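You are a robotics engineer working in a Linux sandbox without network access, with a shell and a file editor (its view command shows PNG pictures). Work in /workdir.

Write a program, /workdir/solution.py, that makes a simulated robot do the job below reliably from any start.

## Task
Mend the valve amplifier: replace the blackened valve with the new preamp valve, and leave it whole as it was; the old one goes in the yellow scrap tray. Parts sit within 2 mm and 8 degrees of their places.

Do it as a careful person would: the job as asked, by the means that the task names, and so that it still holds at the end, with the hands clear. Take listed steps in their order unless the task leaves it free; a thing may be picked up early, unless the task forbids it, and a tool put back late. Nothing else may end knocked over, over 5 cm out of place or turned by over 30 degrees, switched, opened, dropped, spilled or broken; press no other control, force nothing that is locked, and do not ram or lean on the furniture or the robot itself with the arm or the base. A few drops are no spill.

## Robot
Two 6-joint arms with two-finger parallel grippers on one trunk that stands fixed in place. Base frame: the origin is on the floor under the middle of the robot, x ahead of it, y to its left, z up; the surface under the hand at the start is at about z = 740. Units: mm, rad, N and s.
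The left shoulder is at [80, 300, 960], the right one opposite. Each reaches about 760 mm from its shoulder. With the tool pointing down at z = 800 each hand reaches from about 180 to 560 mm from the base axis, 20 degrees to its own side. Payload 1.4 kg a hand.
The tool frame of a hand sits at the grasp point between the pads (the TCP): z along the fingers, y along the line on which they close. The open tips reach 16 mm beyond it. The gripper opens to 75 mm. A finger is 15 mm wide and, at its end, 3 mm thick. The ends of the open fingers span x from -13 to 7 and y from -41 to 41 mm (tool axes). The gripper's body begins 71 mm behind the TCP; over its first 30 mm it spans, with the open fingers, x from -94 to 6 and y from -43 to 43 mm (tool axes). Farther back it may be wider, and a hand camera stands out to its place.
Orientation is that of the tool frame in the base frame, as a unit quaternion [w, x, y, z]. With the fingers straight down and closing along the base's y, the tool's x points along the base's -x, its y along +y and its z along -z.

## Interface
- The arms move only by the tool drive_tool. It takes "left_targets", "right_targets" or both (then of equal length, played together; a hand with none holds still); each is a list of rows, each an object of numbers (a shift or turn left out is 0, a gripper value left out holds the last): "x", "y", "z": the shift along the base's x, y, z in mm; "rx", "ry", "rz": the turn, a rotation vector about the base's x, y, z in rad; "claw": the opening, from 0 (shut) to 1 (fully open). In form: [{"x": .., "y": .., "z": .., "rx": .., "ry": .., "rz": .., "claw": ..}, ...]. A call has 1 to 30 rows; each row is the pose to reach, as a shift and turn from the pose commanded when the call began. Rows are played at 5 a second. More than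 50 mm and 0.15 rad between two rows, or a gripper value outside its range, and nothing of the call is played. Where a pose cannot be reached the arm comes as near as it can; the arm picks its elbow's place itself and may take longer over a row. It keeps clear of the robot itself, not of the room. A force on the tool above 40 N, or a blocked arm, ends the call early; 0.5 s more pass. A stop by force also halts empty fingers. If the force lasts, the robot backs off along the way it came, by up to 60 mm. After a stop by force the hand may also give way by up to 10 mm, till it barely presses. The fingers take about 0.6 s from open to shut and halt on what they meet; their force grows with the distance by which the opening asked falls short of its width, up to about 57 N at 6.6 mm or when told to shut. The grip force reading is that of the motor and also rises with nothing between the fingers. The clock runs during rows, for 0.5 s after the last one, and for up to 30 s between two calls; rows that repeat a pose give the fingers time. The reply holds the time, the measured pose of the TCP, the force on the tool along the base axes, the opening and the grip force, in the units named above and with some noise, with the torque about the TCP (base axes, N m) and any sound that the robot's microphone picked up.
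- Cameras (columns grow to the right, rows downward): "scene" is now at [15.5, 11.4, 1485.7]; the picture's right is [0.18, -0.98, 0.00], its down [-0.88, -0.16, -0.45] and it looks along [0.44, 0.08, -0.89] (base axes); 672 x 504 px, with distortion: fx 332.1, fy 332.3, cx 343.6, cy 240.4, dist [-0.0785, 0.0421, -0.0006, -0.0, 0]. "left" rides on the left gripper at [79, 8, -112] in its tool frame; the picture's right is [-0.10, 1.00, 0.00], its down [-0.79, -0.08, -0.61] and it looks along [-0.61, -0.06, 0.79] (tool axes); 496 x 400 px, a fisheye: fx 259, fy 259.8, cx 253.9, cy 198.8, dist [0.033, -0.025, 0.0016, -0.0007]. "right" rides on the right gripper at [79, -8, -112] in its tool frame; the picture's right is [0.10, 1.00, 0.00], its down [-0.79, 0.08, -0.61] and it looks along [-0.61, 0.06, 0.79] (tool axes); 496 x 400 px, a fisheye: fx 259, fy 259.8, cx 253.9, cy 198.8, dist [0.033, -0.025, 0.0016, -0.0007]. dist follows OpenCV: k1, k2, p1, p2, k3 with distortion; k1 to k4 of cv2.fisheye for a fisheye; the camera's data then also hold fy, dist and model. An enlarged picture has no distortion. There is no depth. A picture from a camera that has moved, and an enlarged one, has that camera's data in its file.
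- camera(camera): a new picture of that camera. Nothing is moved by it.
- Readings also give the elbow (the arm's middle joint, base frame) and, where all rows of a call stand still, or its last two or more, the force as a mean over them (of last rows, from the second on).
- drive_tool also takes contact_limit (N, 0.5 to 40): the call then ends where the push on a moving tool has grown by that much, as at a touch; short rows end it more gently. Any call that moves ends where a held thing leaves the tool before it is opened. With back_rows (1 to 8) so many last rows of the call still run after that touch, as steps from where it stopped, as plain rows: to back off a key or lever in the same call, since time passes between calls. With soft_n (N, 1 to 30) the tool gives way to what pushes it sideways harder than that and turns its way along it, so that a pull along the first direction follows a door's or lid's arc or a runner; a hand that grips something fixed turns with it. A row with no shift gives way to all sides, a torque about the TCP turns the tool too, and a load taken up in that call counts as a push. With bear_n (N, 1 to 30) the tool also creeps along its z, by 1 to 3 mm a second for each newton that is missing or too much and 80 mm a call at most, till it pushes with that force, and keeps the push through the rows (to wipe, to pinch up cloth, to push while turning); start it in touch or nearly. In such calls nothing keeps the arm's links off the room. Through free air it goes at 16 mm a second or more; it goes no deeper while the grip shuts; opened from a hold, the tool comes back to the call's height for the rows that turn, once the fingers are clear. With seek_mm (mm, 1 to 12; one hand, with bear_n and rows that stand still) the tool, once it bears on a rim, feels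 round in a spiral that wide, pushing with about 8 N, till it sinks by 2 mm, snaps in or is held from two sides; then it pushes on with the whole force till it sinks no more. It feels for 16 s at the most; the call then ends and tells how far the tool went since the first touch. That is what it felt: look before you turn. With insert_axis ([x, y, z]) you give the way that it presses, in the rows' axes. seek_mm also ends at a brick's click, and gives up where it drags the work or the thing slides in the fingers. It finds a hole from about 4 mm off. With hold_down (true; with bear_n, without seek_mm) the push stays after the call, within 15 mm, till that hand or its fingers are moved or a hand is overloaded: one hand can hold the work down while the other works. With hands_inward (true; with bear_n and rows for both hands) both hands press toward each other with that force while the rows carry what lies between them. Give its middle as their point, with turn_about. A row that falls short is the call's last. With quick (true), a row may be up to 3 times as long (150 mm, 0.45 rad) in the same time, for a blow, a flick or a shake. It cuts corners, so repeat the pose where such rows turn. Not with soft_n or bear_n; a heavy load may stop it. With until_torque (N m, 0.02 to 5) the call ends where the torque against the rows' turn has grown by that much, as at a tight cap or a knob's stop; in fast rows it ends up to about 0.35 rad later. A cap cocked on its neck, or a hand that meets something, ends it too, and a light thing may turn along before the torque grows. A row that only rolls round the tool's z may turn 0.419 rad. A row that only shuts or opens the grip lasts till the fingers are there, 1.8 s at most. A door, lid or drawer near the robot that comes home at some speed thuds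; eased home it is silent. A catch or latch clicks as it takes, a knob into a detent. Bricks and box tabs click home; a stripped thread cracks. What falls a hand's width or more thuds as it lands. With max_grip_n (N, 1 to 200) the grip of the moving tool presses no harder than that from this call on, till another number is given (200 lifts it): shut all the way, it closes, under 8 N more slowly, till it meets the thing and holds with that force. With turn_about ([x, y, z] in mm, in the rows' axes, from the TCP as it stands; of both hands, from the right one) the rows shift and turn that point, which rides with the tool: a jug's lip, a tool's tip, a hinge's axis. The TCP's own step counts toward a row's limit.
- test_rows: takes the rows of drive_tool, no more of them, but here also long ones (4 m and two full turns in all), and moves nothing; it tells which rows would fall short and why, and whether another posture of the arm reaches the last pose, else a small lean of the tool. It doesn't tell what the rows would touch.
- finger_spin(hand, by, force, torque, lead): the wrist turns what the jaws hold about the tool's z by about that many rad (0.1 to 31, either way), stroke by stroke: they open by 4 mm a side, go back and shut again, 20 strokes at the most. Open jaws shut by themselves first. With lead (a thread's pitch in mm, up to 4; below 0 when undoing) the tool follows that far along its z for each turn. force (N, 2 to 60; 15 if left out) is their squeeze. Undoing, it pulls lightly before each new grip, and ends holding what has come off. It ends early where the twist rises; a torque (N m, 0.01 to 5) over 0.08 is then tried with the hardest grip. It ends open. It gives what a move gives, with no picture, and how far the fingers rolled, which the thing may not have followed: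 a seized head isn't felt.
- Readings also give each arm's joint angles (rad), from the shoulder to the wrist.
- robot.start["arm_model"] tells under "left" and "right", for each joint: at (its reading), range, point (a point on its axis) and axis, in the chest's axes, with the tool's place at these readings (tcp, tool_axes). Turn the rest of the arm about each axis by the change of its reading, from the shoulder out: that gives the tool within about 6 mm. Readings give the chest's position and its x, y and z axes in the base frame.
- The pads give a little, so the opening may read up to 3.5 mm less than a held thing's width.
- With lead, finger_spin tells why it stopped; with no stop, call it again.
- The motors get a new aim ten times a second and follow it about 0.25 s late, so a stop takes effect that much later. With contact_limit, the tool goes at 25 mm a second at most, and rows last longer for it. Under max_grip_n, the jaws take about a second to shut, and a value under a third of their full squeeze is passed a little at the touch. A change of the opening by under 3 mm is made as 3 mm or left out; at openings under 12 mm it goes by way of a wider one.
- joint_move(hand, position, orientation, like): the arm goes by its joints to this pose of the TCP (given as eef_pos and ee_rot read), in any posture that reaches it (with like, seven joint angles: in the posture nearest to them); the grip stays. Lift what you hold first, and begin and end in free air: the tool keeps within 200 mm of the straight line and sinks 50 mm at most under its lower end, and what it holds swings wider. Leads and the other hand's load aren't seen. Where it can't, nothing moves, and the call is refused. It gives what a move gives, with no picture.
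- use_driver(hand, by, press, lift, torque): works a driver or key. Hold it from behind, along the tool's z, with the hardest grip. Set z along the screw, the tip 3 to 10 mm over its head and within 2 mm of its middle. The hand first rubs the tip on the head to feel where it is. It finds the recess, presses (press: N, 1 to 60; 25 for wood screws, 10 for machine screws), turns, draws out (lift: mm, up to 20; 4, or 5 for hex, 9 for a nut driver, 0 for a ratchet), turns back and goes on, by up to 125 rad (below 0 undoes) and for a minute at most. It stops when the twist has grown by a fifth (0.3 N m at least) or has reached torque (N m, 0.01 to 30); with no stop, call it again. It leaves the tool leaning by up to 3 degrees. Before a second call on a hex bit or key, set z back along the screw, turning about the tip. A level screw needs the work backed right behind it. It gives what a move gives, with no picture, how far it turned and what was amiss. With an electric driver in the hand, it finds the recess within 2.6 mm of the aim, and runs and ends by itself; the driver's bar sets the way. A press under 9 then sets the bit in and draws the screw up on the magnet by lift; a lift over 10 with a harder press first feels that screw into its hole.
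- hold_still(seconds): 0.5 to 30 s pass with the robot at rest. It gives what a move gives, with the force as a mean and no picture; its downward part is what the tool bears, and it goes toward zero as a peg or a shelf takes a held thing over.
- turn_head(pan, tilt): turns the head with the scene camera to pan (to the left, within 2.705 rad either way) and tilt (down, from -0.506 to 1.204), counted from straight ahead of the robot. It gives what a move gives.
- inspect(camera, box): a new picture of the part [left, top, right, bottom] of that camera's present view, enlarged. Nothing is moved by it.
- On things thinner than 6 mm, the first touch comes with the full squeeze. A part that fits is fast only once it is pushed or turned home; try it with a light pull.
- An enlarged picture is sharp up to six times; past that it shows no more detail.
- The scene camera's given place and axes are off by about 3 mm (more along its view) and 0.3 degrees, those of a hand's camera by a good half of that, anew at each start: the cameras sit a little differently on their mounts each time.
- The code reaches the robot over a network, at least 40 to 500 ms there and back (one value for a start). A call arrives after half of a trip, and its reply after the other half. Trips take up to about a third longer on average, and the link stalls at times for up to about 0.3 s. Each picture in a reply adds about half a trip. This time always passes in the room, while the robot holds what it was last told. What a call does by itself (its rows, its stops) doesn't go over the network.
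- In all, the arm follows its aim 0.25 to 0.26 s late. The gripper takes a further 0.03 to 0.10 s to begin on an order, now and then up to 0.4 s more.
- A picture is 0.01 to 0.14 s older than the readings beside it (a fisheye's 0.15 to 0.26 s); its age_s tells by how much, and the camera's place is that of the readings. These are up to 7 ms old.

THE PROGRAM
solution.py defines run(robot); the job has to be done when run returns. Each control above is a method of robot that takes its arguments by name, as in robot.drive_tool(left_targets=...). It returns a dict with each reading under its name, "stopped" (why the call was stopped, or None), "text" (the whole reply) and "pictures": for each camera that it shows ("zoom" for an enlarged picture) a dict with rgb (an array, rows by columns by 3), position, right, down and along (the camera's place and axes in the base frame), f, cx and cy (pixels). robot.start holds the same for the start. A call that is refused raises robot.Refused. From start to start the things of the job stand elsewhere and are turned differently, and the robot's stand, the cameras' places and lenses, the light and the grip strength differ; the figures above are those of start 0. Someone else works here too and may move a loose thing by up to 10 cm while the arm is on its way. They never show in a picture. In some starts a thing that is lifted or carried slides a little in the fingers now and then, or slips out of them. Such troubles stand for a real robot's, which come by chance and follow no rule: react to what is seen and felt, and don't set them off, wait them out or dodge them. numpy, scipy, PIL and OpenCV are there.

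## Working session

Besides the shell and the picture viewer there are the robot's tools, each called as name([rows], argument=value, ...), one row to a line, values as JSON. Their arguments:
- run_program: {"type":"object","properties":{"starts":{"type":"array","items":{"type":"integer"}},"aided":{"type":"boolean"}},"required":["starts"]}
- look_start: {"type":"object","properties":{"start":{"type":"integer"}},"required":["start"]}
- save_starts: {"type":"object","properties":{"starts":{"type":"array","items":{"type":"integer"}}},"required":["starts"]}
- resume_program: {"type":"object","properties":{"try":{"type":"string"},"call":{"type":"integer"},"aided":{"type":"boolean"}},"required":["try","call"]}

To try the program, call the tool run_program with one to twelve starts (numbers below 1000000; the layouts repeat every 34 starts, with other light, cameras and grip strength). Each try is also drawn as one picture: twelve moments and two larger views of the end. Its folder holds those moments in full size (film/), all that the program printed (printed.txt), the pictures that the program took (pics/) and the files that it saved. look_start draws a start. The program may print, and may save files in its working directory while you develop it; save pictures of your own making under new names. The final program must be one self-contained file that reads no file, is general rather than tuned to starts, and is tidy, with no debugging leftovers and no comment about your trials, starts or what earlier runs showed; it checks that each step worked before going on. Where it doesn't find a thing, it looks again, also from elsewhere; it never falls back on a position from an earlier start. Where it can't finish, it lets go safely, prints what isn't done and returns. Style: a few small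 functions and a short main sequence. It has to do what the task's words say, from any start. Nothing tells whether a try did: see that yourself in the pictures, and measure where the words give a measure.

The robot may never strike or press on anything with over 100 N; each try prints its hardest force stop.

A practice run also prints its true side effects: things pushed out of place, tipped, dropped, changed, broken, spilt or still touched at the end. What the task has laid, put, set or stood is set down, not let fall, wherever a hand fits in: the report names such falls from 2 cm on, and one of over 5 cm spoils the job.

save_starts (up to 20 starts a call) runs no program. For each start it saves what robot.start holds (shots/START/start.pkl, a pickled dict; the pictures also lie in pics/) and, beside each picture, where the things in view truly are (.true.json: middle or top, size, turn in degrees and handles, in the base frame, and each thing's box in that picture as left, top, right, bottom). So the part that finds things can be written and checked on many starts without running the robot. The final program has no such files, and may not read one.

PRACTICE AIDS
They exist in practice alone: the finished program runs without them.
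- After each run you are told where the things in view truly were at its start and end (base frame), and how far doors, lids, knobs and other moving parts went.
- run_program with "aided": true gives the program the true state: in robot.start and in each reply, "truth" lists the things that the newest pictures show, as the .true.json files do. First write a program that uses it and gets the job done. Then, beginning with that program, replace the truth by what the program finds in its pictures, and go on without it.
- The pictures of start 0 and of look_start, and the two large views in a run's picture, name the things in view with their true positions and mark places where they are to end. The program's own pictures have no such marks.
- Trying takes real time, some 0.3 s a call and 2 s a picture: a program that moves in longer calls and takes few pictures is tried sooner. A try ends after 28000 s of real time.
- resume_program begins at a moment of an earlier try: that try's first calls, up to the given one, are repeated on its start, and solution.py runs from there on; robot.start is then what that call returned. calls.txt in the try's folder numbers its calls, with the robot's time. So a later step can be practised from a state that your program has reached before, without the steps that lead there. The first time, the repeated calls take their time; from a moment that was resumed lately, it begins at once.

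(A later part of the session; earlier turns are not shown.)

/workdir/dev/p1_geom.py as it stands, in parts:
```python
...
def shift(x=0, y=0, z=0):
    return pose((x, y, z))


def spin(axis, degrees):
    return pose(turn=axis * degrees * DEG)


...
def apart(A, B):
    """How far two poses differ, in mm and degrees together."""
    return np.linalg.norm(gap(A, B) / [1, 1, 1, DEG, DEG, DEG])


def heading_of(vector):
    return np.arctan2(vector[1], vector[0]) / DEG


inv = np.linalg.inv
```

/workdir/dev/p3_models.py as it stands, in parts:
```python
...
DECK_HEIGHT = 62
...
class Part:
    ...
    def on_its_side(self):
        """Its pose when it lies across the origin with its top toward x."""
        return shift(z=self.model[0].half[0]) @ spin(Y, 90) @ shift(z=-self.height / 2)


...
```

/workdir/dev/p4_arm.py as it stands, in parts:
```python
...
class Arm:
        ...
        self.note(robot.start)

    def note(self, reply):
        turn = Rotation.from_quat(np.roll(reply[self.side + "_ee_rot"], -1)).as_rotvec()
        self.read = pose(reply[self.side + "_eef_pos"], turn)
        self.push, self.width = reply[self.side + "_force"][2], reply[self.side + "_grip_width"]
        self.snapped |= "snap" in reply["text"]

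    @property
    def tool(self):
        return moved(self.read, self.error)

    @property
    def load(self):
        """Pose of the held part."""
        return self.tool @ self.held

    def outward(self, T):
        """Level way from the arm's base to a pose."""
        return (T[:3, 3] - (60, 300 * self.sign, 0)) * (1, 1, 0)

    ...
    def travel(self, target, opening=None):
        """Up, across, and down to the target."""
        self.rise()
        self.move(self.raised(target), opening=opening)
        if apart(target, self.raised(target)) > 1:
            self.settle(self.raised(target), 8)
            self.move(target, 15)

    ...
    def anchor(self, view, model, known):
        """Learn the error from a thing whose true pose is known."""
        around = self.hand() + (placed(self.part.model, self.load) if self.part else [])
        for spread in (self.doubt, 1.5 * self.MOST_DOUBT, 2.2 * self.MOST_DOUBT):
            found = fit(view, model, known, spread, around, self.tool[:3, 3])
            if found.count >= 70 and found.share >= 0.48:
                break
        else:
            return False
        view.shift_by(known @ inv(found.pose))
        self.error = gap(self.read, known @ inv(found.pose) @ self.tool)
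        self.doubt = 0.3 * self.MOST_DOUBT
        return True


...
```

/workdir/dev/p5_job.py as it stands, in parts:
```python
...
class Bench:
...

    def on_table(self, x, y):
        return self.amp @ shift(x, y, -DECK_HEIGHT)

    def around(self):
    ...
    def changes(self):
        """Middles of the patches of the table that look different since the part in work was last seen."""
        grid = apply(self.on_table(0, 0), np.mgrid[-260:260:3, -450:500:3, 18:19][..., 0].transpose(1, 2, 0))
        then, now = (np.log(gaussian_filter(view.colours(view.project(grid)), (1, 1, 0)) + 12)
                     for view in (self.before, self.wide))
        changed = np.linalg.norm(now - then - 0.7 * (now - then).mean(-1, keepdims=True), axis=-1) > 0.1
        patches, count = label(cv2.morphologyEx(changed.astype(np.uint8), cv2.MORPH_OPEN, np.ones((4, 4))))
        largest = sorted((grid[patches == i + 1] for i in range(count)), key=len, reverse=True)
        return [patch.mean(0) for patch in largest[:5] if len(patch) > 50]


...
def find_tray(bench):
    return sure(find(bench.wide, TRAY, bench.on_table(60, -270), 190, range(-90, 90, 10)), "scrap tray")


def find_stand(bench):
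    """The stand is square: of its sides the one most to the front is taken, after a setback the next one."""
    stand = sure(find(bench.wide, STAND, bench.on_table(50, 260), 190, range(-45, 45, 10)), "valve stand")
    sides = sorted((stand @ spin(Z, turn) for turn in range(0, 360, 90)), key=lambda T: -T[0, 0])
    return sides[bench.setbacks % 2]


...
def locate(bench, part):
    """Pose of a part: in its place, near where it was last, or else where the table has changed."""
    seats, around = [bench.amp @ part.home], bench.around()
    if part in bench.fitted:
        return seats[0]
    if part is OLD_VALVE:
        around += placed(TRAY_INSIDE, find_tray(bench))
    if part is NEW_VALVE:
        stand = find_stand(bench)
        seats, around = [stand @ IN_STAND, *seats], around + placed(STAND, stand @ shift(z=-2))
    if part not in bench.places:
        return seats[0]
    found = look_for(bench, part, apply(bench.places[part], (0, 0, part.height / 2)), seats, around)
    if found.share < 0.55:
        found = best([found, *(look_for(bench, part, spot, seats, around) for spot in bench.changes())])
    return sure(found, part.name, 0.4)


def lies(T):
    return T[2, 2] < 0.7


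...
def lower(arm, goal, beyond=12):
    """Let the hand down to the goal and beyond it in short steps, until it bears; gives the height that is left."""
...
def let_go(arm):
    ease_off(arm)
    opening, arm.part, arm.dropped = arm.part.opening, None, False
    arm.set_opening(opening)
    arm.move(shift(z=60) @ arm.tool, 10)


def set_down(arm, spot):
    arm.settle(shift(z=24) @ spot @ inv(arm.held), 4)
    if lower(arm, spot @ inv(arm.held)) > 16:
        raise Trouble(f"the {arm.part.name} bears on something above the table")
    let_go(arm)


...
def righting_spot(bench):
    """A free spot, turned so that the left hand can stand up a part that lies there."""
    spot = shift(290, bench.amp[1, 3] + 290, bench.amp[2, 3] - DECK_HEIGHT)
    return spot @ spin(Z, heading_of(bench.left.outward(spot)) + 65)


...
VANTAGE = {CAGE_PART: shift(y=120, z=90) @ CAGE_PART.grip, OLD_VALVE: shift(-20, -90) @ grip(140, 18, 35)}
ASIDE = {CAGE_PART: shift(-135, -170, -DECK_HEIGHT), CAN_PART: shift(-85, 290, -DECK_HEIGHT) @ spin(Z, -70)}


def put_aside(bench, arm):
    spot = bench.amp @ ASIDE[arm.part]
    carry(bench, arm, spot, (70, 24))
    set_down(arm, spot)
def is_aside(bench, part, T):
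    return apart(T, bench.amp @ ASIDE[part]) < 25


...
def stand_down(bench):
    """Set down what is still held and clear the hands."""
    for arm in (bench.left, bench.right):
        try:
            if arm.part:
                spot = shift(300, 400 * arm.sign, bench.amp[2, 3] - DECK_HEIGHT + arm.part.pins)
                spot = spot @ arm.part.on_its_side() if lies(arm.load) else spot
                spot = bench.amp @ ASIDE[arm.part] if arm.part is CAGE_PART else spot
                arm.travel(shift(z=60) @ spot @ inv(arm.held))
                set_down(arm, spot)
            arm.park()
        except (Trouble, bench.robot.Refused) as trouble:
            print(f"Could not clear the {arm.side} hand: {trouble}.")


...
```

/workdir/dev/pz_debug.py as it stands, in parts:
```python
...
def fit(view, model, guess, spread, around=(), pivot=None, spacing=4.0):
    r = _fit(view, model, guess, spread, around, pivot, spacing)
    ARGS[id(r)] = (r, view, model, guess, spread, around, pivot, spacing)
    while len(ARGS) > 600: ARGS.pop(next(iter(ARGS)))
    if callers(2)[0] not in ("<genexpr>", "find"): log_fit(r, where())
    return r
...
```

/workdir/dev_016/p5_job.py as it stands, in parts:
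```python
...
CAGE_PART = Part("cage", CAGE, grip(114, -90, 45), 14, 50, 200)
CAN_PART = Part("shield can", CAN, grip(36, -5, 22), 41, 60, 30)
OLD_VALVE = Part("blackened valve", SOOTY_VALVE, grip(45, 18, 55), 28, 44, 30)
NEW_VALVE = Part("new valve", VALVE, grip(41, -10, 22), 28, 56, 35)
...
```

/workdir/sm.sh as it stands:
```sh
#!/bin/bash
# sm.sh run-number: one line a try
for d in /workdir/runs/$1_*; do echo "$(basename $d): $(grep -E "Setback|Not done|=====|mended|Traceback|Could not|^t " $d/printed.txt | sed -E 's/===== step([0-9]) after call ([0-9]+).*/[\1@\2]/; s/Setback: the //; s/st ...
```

View /workdir/pics/a.png

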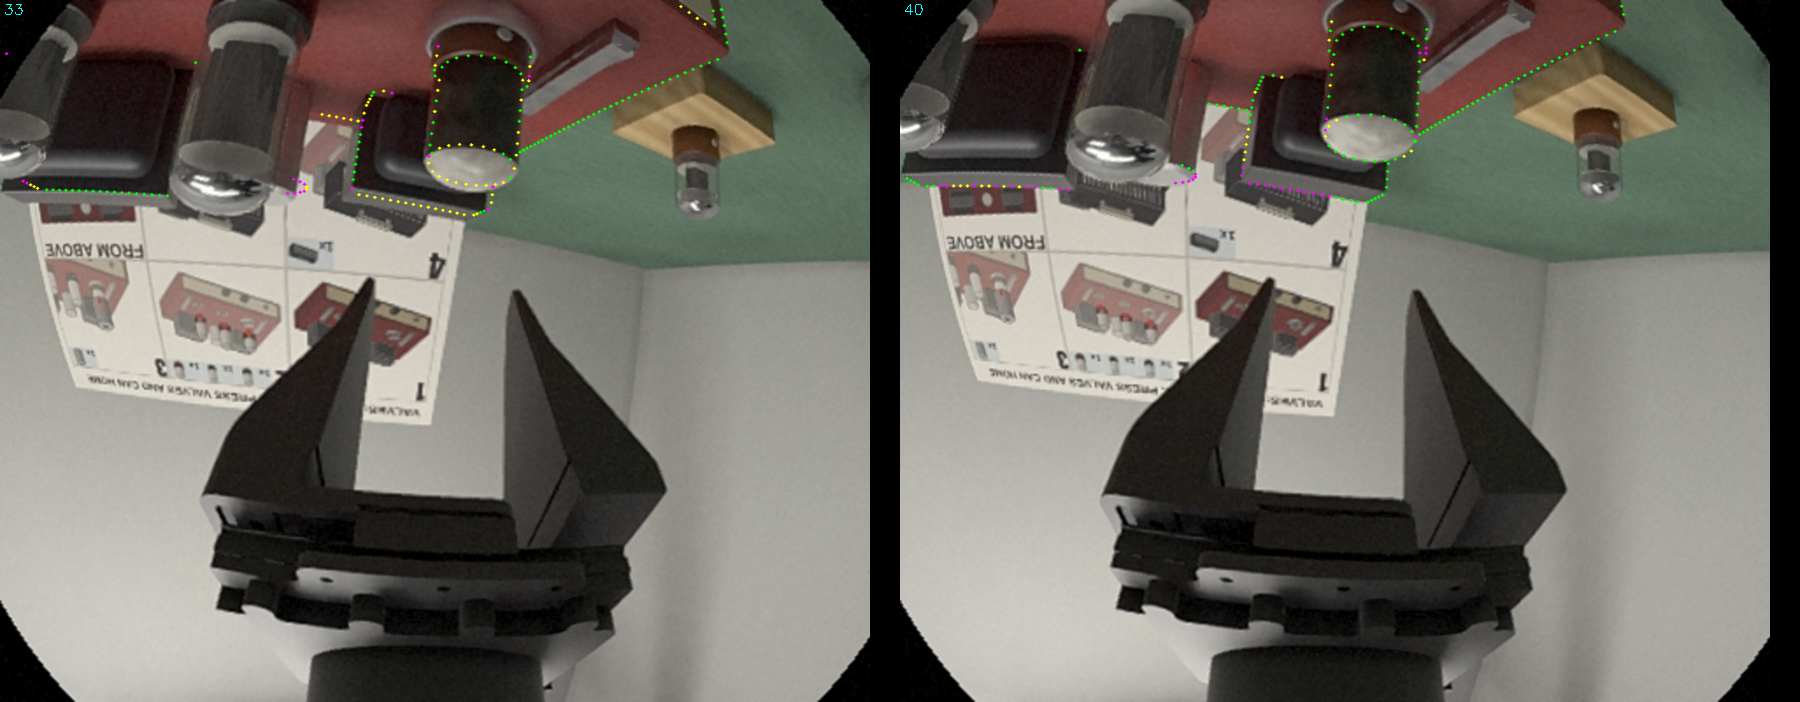

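```bash
cd /workdir && cp -r dev dev_022 && python3 - <<'E'
import re
def sub(f,a,b):
    s=open(f).read(); assert s.count(a)==1,(f,a,s.count(a)); open(f,'w').write(s.replace(a,b))
sub('dev/p4_arm.py','''        """Learn the error from a thing whose true pose is known."""
''','''        """Learn the error from a thing whose true pose is known; a large change needs much of it in view."""
''')
sub('dev/p4_arm.py','''        for spread in (self.doubt, 1.5 * self.MOST_DOUBT, 2.2 * self.MOST_DOUBT):
            found = fit(view, model, known, spread, around, self.tool[:3, 3])
            if found.count >= 70 and found.share >= 0.48:
''','''        for spread, least in ((self.doubt, 70), (1.5 * self.MOST_DOUBT, 140), (2.2 * self.MOST_DOUBT, 140)):
            found = fit(view, model, known, spread, around, self.tool[:3, 3])
            if found.count >= least and found.share >= 0.48:
''')
sub('dev/p5_job.py','''        if part is NEW_VALVE:
            turn = dot_turn''','''        if part is NEW_VALVE and not lies(T):
            turn = dot_turn''')
sub('dev/p5_job.py','''ASIDE = {CAGE_PART: shift(-135, -170, -DECK_HEIGHT), CAN_PART: shift(-85, 290, -DECK_HEIGHT) @ spin(Z, -70)}


def put_aside(bench, arm):
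    spot = bench.amp @ ASIDE[arm.part]
''','''ASIDE = {CAGE_PART: shift(-135, -170), CAN_PART: shift(-85, 290) @ spin(Z, -70),
         OLD_VALVE: shift(-100, -380), NEW_VALVE: shift(-110, 180)}


def put_aside(bench, arm):
    spot = bench.table @ ASIDE[arm.part]
''')
sub('dev/p5_job.py','apart(T, bench.amp @ ASIDE[part]) < 25','apart(T, bench.table @ ASIDE[part]) < 25')
sub('dev/p5_job.py','''    def on_table(self, x, y):
        return self.amp @ shift(x, y, -DECK_HEIGHT)
''','''    @property
    def table(self):
        """The amplifier's frame, let down to the table."""
        return self.amp @ shift(z=-DECK_HEIGHT)
''')
sub('dev/p5_job.py','self.on_table(0, 0)','self.table')
sub('dev/p5_job.py','bench.on_table(60, -270)','bench.table @ shift(60, -270)')
sub('dev/p5_job.py','bench.on_table(50, 260)','bench.table @ shift(50, 260)')
sub('dev/p5_job.py','shift(290, bench.amp[1, 3] + 290, bench.amp[2, 3] - DECK_HEIGHT)','shift(290, bench.table[1, 3] + 290, bench.table[2, 3])')
sub('dev/p5_job.py','''                spot = shift(300, 400 * arm.sign, bench.amp[2, 3] - DECK_HEIGHT + arm.part.pins)
                spot = spot @ arm.part.on_its_side() if lies(arm.load) else spot
                spot = bench.amp @ ASIDE[arm.part] if arm.part is CAGE_PART else spot
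                arm.travel(shift(z=60) @ spot @ inv(arm.held))
                set_down(arm, spot)
''','''                rest = shift(z=arm.part.pins)
                if lies(arm.load) and arm.part.lying:
                    rest = spin(Z, heading_of(inv(ASIDE[arm.part]) @ arm.load[:, 2])) @ arm.part.on_its_side()
                down = bench.table @ ASIDE[arm.part] @ rest @ inv(arm.held)
                arm.travel(shift(z=45) @ down)
                lower(arm, down)
                let_go(arm)
''')
E
grep -n on_table dev/*.py | head; ./build.sh pz_debug.py; cat dev/t10.py | head -30
```

```text
import sys;sys.path.insert(0,'dev')
import kin
exec(open('/workdir/dev/env.py').read())
st=pickle.load(open('shots/0/start.pkl','rb'));L=kin.Kin(st,'left');R=kin.Kin(st,'right')
def ok(K,T):
    q0=K.at.copy();q0[0]=np.arctan2(T[1,3]-K.pt[0][1],T[0,3]-60)
    q,e=K.ik(T[:3,3],T[:3,:3],q0)
    return min((q-K.rng[:,0]).min(),(K.rng[:,1]-q).min())/DEG if e<.5 else -1
if __name__=='__main__':
  print('straight down, margin deg: rows r, cols rel heading, at z=765 / 900')
  for r in (130,160,200,300,400,440,470,500,530):
    print(r,[ '%d/%d'%tuple(ok(L,shift(60+r,300)@grip(z,h,0)) for z in(765,900)) for h in(-110,-90,-45,0,45,90,110)])
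  print('righting')
  for x in(260,290,320):
    for y in (270,420):
      rad=np.arctan2(y-300,x-60)/DEG
      for off in(-50,-65,-80):
        print(x,y,off,[ '%d/%d'%tuple(ok(L,shift(x,y)@grip(z,rad+off,l)) for z in(770,860)) for l in(-35,-10,20,45,55)],int(ok(L,shift(x,y)@grip(770,rad+off+180,0))))
  print('stand, lean 55')
  for x,y in((425,230),(425,400),(480,270),(530,230),(530,400)):
      rad=np.arctan2(y-300,x-60)/DEG
      print(x,y,[ '%d/%d'%tuple(ok(L,shift(x,y)@grip(z,rad+off,55)) for z in(800,880)) for off in(0,-30,-50,-65)])
```

run_program(starts=[68,69,70,71,72,73,74,75,76,77,78,79], aided=true)

```text
start 68: the program ran to its end; ended at 474 s after 297 calls; force stops 0; side effects: none; picture: runs/023_start68/film.png
truly, at the start (base frame, mm): valve cage middle [427.0, 30.0, 861.0], turned -90.0 degrees; preamp valve middle [483.0, 269.0, 784.0], turned -90.0 degrees; power valve middle [427.0, 30.0, 833.0], turned -90.0 degrees; rectifier valve middle [427.0, -40.0, 829.0], turned -90.0 degrees; shield can middle [427.0, 100.0, 835.0], turned -90.0 degrees; yellow scrap tray top [492.0, -245.0, 744.0], turned -86.0 degrees; valve stand middle [483.0, 269.0, 752.0], turned -90.0 degrees; yellow scrap tray middle [492.0, -245.0, 755.0], turned -86.0 degrees; valve amplifier middle [450.0, 30.0, 800.0], turned -90.0 degrees; leaflet middle [729.0, 22.0, 873.0], turned -74.0 degrees
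truly, at the end (base frame, mm): valve cage middle [427.0, 30.0, 861.0], turned -90.0 degrees; power valve middle [427.0, 30.0, 833.0], turned -90.0 degrees; rectifier valve middle [427.0, -40.0, 829.0], turned -90.0 degrees; shield can middle [427.0, 100.0, 835.0], turned -94.0 degrees; blackened valve middle [503.0, -248.0, 760.0], turned -83.0 degrees; yellow scrap tray top [492.0, -245.0, 744.0], turned -86.0 degrees; valve stand middle [483.0, 270.0, 752.0], turned -90.0 degrees; yellow scrap tray middle [492.0, -245.0, 755.0], turned -86.0 degrees

start 69: the program ran to its end; ended at 443 s after 286 calls; force stops 0; side effects: none; picture: runs/023_start69/film.png
truly, at the start (base frame, mm): valve cage middle [377.0, 80.0, 861.0], turned -90.0 degrees; preamp valve middle [430.0, 327.0, 784.0], turned -87.0 degrees; power valve middle [377.0, 80.0, 833.0], turned -90.0 degrees; rectifier valve middle [377.0, 10.0, 829.0], turned -90.0 degrees; shield can middle [377.0, 150.0, 835.0], turned -90.0 degrees; yellow scrap tray top [440.0, -190.0, 744.0], turned -90.0 degrees; valve stand middle [430.0, 327.0, 752.0], turned -87.0 degrees; yellow scrap tray middle [440.0, -190.0, 755.0], turned -90.0 degrees; valve amplifier middle [400.0, 80.0, 800.0], turned -90.0 degrees; leaflet middle [679.0, -17.0, 873.0], turned -109.0 degrees
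truly, at the end (base frame, mm): valve cage middle [378.0, 79.0, 861.0], turned -90.0 degrees; power valve middle [377.0, 80.0, 833.0], turned -90.0 degrees; rectifier valve middle [377.0, 10.0, 829.0], turned -90.0 degrees; shield can middle [377.0, 150.0, 835.0], turned -98.0 degrees; blackened valve middle [444.0, -193.0, 759.0], turned -84.0 degrees; yellow scrap tray top [440.0, -190.0, 744.0], turned -90.0 degrees; valve stand middle [431.0, 327.0, 752.0], turned -87.0 degrees; yellow scrap tray middle [440.0, -190.0, 755.0], turned -90.0 degrees; valve amplifier middle [400.0, 80.0, 800.0], turned -90.0 degrees

start 70: the program ran to its end; ended at 525 s after 323 calls; force stops 0; side effects: none; picture: runs/023_start70/film.png
truly, at the start (base frame, mm): valve cage middle [477.0, 30.0, 861.0], turned -90.0 degrees; preamp valve middle [528.0, 276.0, 784.0], turned -94.0 degrees; power valve middle [477.0, 30.0, 833.0], turned -90.0 degrees; rectifier valve middle [477.0, -40.0, 829.0], turned -90.0 degrees; shield can middle [477.0, 100.0, 835.0], turned -90.0 degrees; yellow scrap tray top [561.0, -259.0, 744.0], turned -61.0 degrees; valve stand middle [528.0, 276.0, 752.0], turned -94.0 degrees; yellow scrap tray middle [561.0, -259.0, 755.0], turned -61.0 degrees; valve amplifier middle [500.0, 30.0, 800.0], turned -90.0 degrees
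truly, at the end (base frame, mm): valve cage middle [477.0, 29.0, 861.0], turned -90.0 degrees; power valve middle [477.0, 30.0, 833.0], turned -90.0 degrees; rectifier valve middle [477.0, -40.0, 829.0], turned -90.0 degrees; shield can middle [477.0, 100.0, 835.0], turned -93.0 degrees; blackened valve middle [568.0, -255.0, 759.0], turned -82.0 degrees; yellow scrap tray top [561.0, -259.0, 744.0], turned -61.0 degrees; valve stand middle [528.0, 276.0, 752.0], turned -94.0 degrees; yellow scrap tray middle [561.0, -259.0, 755.0], turned -61.0 degrees

start 71: the program ran to its end; ended at 441 s after 293 calls; force stops 0; side effects: none; picture: runs/023_start71/film.png
truly, at the start (base frame, mm): valve cage middle [377.0, 30.0, 861.0], turned -90.0 degrees; preamp valve middle [430.0, 260.0, 784.0], turned -90.0 degrees; power valve middle [377.0, 30.0, 833.0], turned -90.0 degrees; rectifier valve middle [377.0, -40.0, 829.0], turned -90.0 degrees; shield can middle [377.0, 100.0, 835.0], turned -90.0 degrees; yellow scrap tray top [446.0, -227.0, 744.0], turned -105.0 degrees; valve stand middle [430.0, 260.0, 752.0], turned -90.0 degrees; yellow scrap tray middle [446.0, -227.0, 755.0], turned -105.0 degrees; valve amplifier middle [400.0, 30.0, 800.0], turned -90.0 degrees; leaflet middle [679.0, 27.0, 873.0], turned -104.0 degrees
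truly, at the end (base frame, mm): valve cage middle [377.0, 30.0, 861.0], turned -90.0 degrees; power valve middle [377.0, 30.0, 833.0], turned -90.0 degrees; rectifier valve middle [377.0, -40.0, 829.0], turned -90.0 degrees; shield can middle [377.0, 100.0, 835.0], turned -94.0 degrees; blackened valve middle [450.0, -225.0, 760.0], turned -81.0 degrees; yellow scrap tray top [446.0, -227.0, 744.0], turned -105.0 degrees; valve stand middle [431.0, 260.0, 752.0], turned -90.0 degrees; yellow scrap tray middle [446.0, -227.0, 755.0], turned -105.0 degrees; valve amplifier middle [400.0, 30.0, 800.0], turned -90.0 degrees

start 72: the program ran to its end; ended at 408 s after 271 calls; force stops 0; side effects: none; picture: runs/023_start72/film.png
truly, at the start (base frame, mm): valve cage middle [477.0, 80.0, 861.0], turned -90.0 degrees; preamp valve middle [529.0, 319.0, 784.0], turned -86.0 degrees; power valve middle [477.0, 80.0, 833.0], turned -90.0 degrees; rectifier valve middle [477.0, 10.0, 829.0], turned -90.0 degrees; shield can middle [477.0, 150.0, 835.0], turned -90.0 degrees; yellow scrap tray top [540.0, -190.0, 744.0], turned -90.0 degrees; valve stand middle [529.0, 319.0, 752.0], turned -86.0 degrees; yellow scrap tray middle [540.0, -190.0, 755.0], turned -90.0 degrees; valve amplifier middle [500.0, 80.0, 800.0], turned -90.0 degrees; leaflet middle [759.0, -25.0, 873.0], turned -76.0 degrees
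truly, at the end (base frame, mm): valve cage middle [477.0, 79.0, 861.0], turned -90.0 degrees; power valve middle [477.0, 80.0, 833.0], turned -90.0 degrees; rectifier valve middle [477.0, 10.0, 829.0], turned -90.0 degrees; shield can middle [477.0, 150.0, 835.0], turned -93.0 degrees; blackened valve middle [540.0, -185.0, 760.0], turned -79.0 degrees; yellow scrap tray top [540.0, -190.0, 744.0], turned -90.0 degrees; valve stand middle [529.0, 318.0, 752.0], turned -86.0 degrees; yellow scrap tray middle [540.0, -190.0, 755.0], turned -90.0 degrees; valve amplifier middle [500.0, 80.0, 800.0], turned -90.0 degrees

start 73: the program ran to its end; ended at 474 s after 301 calls; force stops 0; side effects: none; picture: runs/023_start73/film.png
truly, at the start (base frame, mm): valve cage middle [427.0, 80.0, 861.0], turned -90.0 degrees; preamp valve middle [477.0, 309.0, 784.0], turned -57.0 degrees; power valve middle [427.0, 80.0, 833.0], turned -90.0 degrees; rectifier valve middle [427.0, 10.0, 829.0], turned -90.0 degrees; shield can middle [427.0, 150.0, 835.0], turned -90.0 degrees; yellow scrap tray top [487.0, -216.0, 744.0], turned -80.0 degrees; valve stand middle [477.0, 309.0, 752.0], turned -57.0 degrees; yellow scrap tray middle [487.0, -216.0, 755.0], turned -80.0 degrees; valve amplifier middle [450.0, 80.0, 800.0], turned -90.0 degrees; leaflet middle [706.0, 43.0, 873.0], turned -79.0 degrees
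truly, at the end (base frame, mm): valve cage middle [427.0, 79.0, 861.0], turned -90.0 degrees; power valve middle [427.0, 80.0, 833.0], turned -90.0 degrees; rectifier valve middle [427.0, 10.0, 829.0], turned -90.0 degrees; shield can middle [427.0, 150.0, 835.0], turned -96.0 degrees; blackened valve middle [491.0, -213.0, 760.0], turned -80.0 degrees; yellow scrap tray top [487.0, -216.0, 744.0], turned -80.0 degrees; valve stand middle [478.0, 309.0, 752.0], turned -57.0 degrees; yellow scrap tray middle [487.0, -216.0, 755.0], turned -80.0 degrees; valve amplifier middle [450.0, 80.0, 800.0], turned -90.0 degrees

start 74: the program ran to its end; ended at 507 s after 333 calls; force stops 0; side effects: none; picture: runs/023_start74/film.png
truly, at the start (base frame, mm): valve cage middle [377.0, -20.0, 861.0], turned -90.0 degrees; preamp valve middle [423.0, 214.0, 784.0], turned -85.0 degrees; power valve middle [377.0, -20.0, 833.0], turned -90.0 degrees; rectifier valve middle [377.0, -90.0, 829.0], turned -90.0 degrees; shield can middle [377.0, 50.0, 835.0], turned -90.0 degrees; yellow scrap tray top [440.0, -287.0, 744.0], turned -97.0 degrees; yellow scrap tray middle [440.0, -287.0, 755.0], turned -97.0 degrees; valve stand middle [423.0, 214.0, 752.0], turned -85.0 degrees; valve amplifier middle [400.0, -20.0, 800.0], turned -90.0 degrees; leaflet middle [648.0, -113.0, 873.0], turned -98.0 degrees
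truly, at the end (base frame, mm): valve cage middle [377.0, -21.0, 861.0], turned -90.0 degrees; power valve middle [377.0, -20.0, 833.0], turned -90.0 degrees; rectifier valve middle [377.0, -90.0, 829.0], turned -90.0 degrees; shield can middle [377.0, 50.0, 835.0], turned -95.0 degrees; blackened valve middle [446.0, -286.0, 760.0], turned -79.0 degrees; yellow scrap tray top [440.0, -287.0, 744.0], turned -97.0 degrees; yellow scrap tray middle [440.0, -287.0, 755.0], turned -97.0 degrees; valve stand middle [424.0, 214.0, 752.0], turned -86.0 degrees; valve amplifier middle [400.0, -20.0, 800.0], turned -90.0 degrees

start 75: the program ran to its end; ended at 457 s after 296 calls; force stops 0; side effects: none; picture: runs/023_start75/film.png
truly, at the start (base frame, mm): valve cage middle [427.0, 80.0, 861.0], turned -90.0 degrees; preamp valve middle [480.0, 310.0, 784.0], turned -90.0 degrees; power valve middle [427.0, 80.0, 833.0], turned -90.0 degrees; rectifier valve middle [427.0, 10.0, 829.0], turned -90.0 degrees; shield can middle [427.0, 150.0, 835.0], turned -90.0 degrees; yellow scrap tray top [511.0, -185.0, 744.0], turned -92.0 degrees; valve stand middle [480.0, 310.0, 752.0], turned -90.0 degrees; yellow scrap tray middle [511.0, -185.0, 755.0], turned -92.0 degrees; valve amplifier middle [450.0, 80.0, 800.0], turned -90.0 degrees; leaflet middle [717.0, 93.0, 873.0], turned -96.0 degrees
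truly, at the end (base frame, mm): valve cage middle [427.0, 79.0, 861.0], turned -90.0 degrees; power valve middle [427.0, 80.0, 833.0], turned -90.0 degrees; rectifier valve middle [427.0, 10.0, 829.0], turned -90.0 degrees; shield can middle [427.0, 150.0, 835.0], turned -94.0 degrees; blackened valve middle [514.0, -181.0, 760.0], turned -79.0 degrees; yellow scrap tray top [511.0, -185.0, 744.0], turned -92.0 degrees; valve stand middle [480.0, 310.0, 752.0], turned -90.0 degrees; yellow scrap tray middle [511.0, -185.0, 755.0], turned -92.0 degrees; valve amplifier middle [450.0, 80.0, 800.0], turned -90.0 degrees

start 76: the program ran to its end; ended at 397 s after 272 calls; force stops 0; side effects: none; picture: runs/023_start76/film.png
truly, at the start (base frame, mm): valve cage middle [377.0, 30.0, 861.0], turned -90.0 degrees; preamp valve middle [425.0, 276.0, 784.0], turned -96.0 degrees; power valve middle [377.0, 30.0, 833.0], turned -90.0 degrees; shield can middle [377.0, 100.0, 835.0], turned -90.0 degrees; yellow scrap tray top [442.0, -253.0, 744.0], turned -93.0 degrees; valve stand middle [425.0, 276.0, 752.0], turned -96.0 degrees; yellow scrap tray middle [442.0, -253.0, 755.0], turned -93.0 degrees; valve amplifier middle [400.0, 30.0, 800.0], turned -90.0 degrees; leaflet middle [667.0, 29.0, 873.0], turned -80.0 degrees
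truly, at the end (base frame, mm): valve cage middle [377.0, 30.0, 861.0], turned -90.0 degrees; power valve middle [377.0, 30.0, 833.0], turned -90.0 degrees; rectifier valve middle [377.0, -40.0, 829.0], turned -90.0 degrees; shield can middle [377.0, 100.0, 835.0], turned -95.0 degrees; blackened valve middle [447.0, -246.0, 759.0], turned -77.0 degrees; yellow scrap tray top [442.0, -253.0, 744.0], turned -93.0 degrees; valve stand middle [425.0, 276.0, 752.0], turned -96.0 degrees; yellow scrap tray middle [442.0, -253.0, 755.0], turned -93.0 degrees

start 77: the program ran to its end; ended at 450 s after 282 calls; force stops 0; side effects: none; picture: runs/023_start77/film.png
truly, at the start (base frame, mm): valve cage middle [427.0, -20.0, 861.0], turned -90.0 degrees; preamp valve middle [480.0, 210.0, 784.0], turned -90.0 degrees; power valve middle [427.0, -20.0, 833.0], turned -90.0 degrees; rectifier valve middle [427.0, -90.0, 829.0], turned -90.0 degrees; shield can middle [427.0, 50.0, 835.0], turned -90.0 degrees; yellow scrap tray top [484.0, -270.0, 744.0], turned -75.0 degrees; yellow scrap tray middle [484.0, -270.0, 755.0], turned -75.0 degrees; valve stand middle [480.0, 210.0, 752.0], turned -90.0 degrees; valve amplifier middle [450.0, -20.0, 800.0], turned -90.0 degrees; leaflet middle [736.0, -40.0, 873.0], turned -78.0 degrees
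truly, at the end (base frame, mm): valve cage middle [428.0, -20.0, 861.0], turned -90.0 degrees; power valve middle [427.0, -20.0, 833.0], turned -90.0 degrees; rectifier valve middle [427.0, -90.0, 829.0], turned -90.0 degrees; shield can middle [427.0, 50.0, 835.0], turned -94.0 degrees; blackened valve middle [494.0, -269.0, 760.0], turned -82.0 degrees; yellow scrap tray top [484.0, -270.0, 744.0], turned -75.0 degrees; yellow scrap tray middle [484.0, -270.0, 755.0], turned -75.0 degrees; valve stand middle [480.0, 209.0, 752.0], turned -90.0 degrees

start 78: the program ran to its end; ended at 398 s after 272 calls; force stops 0; side effects: none; picture: runs/023_start78/film.png
truly, at the start (base frame, mm): valve cage middle [427.0, 30.0, 861.0], turned -90.0 degrees; preamp valve middle [474.0, 288.0, 784.0], turned -84.0 degrees; power valve middle [427.0, 30.0, 833.0], turned -90.0 degrees; rectifier valve middle [427.0, -40.0, 829.0], turned -90.0 degrees; shield can middle [427.0, 100.0, 835.0], turned -90.0 degrees; yellow scrap tray top [484.0, -222.0, 744.0], turned -97.0 degrees; valve stand middle [474.0, 288.0, 752.0], turned -84.0 degrees; yellow scrap tray middle [484.0, -222.0, 755.0], turned -97.0 degrees; valve amplifier middle [450.0, 30.0, 800.0], turned -90.0 degrees; leaflet middle [696.0, -60.0, 873.0], turned -81.0 degrees
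truly, at the end (base frame, mm): valve cage middle [427.0, 29.0, 861.0], turned -90.0 degrees; power valve middle [427.0, 30.0, 833.0], turned -90.0 degrees; rectifier valve middle [427.0, -40.0, 829.0], turned -90.0 degrees; shield can middle [427.0, 100.0, 835.0], turned -95.0 degrees; blackened valve middle [490.0, -221.0, 760.0], turned -79.0 degrees; yellow scrap tray top [484.0, -222.0, 744.0], turned -97.0 degrees; valve stand middle [474.0, 288.0, 752.0], turned -84.0 degrees; yellow scrap tray middle [484.0, -222.0, 755.0], turned -97.0 degrees

start 79: the program ran to its end; ended at 483 s after 285 calls; force stops 0; side effects: none; picture: runs/023_start79/film.png
truly, at the start (base frame, mm): valve cage middle [477.0, 80.0, 861.0], turned -90.0 degrees; preamp valve middle [524.0, 309.0, 784.0], turned -86.0 degrees; power valve middle [477.0, 80.0, 833.0], turned -90.0 degrees; rectifier valve middle [477.0, 10.0, 829.0], turned -90.0 degrees; shield can middle [477.0, 150.0, 835.0], turned -90.0 degrees; yellow scrap tray top [570.0, -213.0, 744.0], turned -106.0 degrees; valve stand middle [524.0, 309.0, 752.0], turned -86.0 degrees; yellow scrap tray middle [570.0, -213.0, 755.0], turned -106.0 degrees; valve amplifier middle [500.0, 80.0, 800.0], turned -90.0 degrees; leaflet middle [740.0, 139.0, 873.0], turned -98.0 degrees
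truly, at the end (base frame, mm): valve cage middle [476.0, 80.0, 861.0], turned -90.0 degrees; power valve middle [477.0, 80.0, 833.0], turned -90.0 degrees; rectifier valve middle [477.0, 10.0, 829.0], turned -90.0 degrees; shield can middle [477.0, 150.0, 835.0], turned -95.0 degrees; blackened valve middle [576.0, -210.0, 759.0], turned -77.0 degrees; yellow scrap tray top [570.0, -213.0, 744.0], turned -106.0 degrees; valve stand middle [524.0, 309.0, 752.0], turned -86.0 degrees; yellow scrap tray middle [570.0, -213.0, 755.0], turned -106.0 degrees
```

```bash
cd /workdir && ./sm.sh 023
```

```text
023_start68: [0@0] [1@52] [2@88] [3@128] [4@175] shield can is not to be seen where it was looked for. [5@249] The amplifier is mended. t None cpu 60 
023_start69: [0@0] [1@50] [2@90] [3@127] [4@170] shield can is not to be seen where it was looked for. [5@239] The amplifier is mended. t None cpu 59 
023_start70: [0@0] [1@48] [2@89] [3@129] [4@194] shield can is not to be seen where it was looked for. [5@274] The amplifier is mended. t None cpu 54 
023_start71: [0@0] [1@50] [2@93] blackened valve is not to be seen where it was looked for. [3@138] [4@182] [5@246] The amplifier is mended. t None cpu 56 
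023_start72: [0@0] [1@46] [2@87] [3@125] [4@170] [5@226] The amplifier is mended. t None cpu 45 
023_start73: [0@0] [1@49] [2@88] [3@135] [4@188] shield can is not to be seen where it was looked for. [5@254] The amplifier is mended. t None cpu 53 
023_start74: [0@0] cage bears on something above the table. cage slipped out of the left hand. [1@100] [2@141] [3@179] [4@225] [5@285] The amplifier is mended. t None cpu 60 
023_start75: [0@0] [1@48] [2@87] [3@127] [4@172] [5@227] cage is not to be seen where it was looked for. cage is not to be seen where it was looked for. The amplifier is mended. t None cpu 59 
023_start76: [0@0] [1@49] [2@91] [3@127] [4@174] [5@231] The amplifier is mended. t None cpu 44 
023_start77: [0@0] [1@49] [2@89] [3@129] [4@173] [5@232] The amplifier is mended. t None cpu 44 
023_start78: [0@0] [1@49] [2@88] [3@125] [4@170] [5@229] The amplifier is mended. t None cpu 44 
023_start79: [0@0] [1@51] [2@91] [3@130] [4@182] [5@237] The amplifier is mended. t None cpu 45 
```

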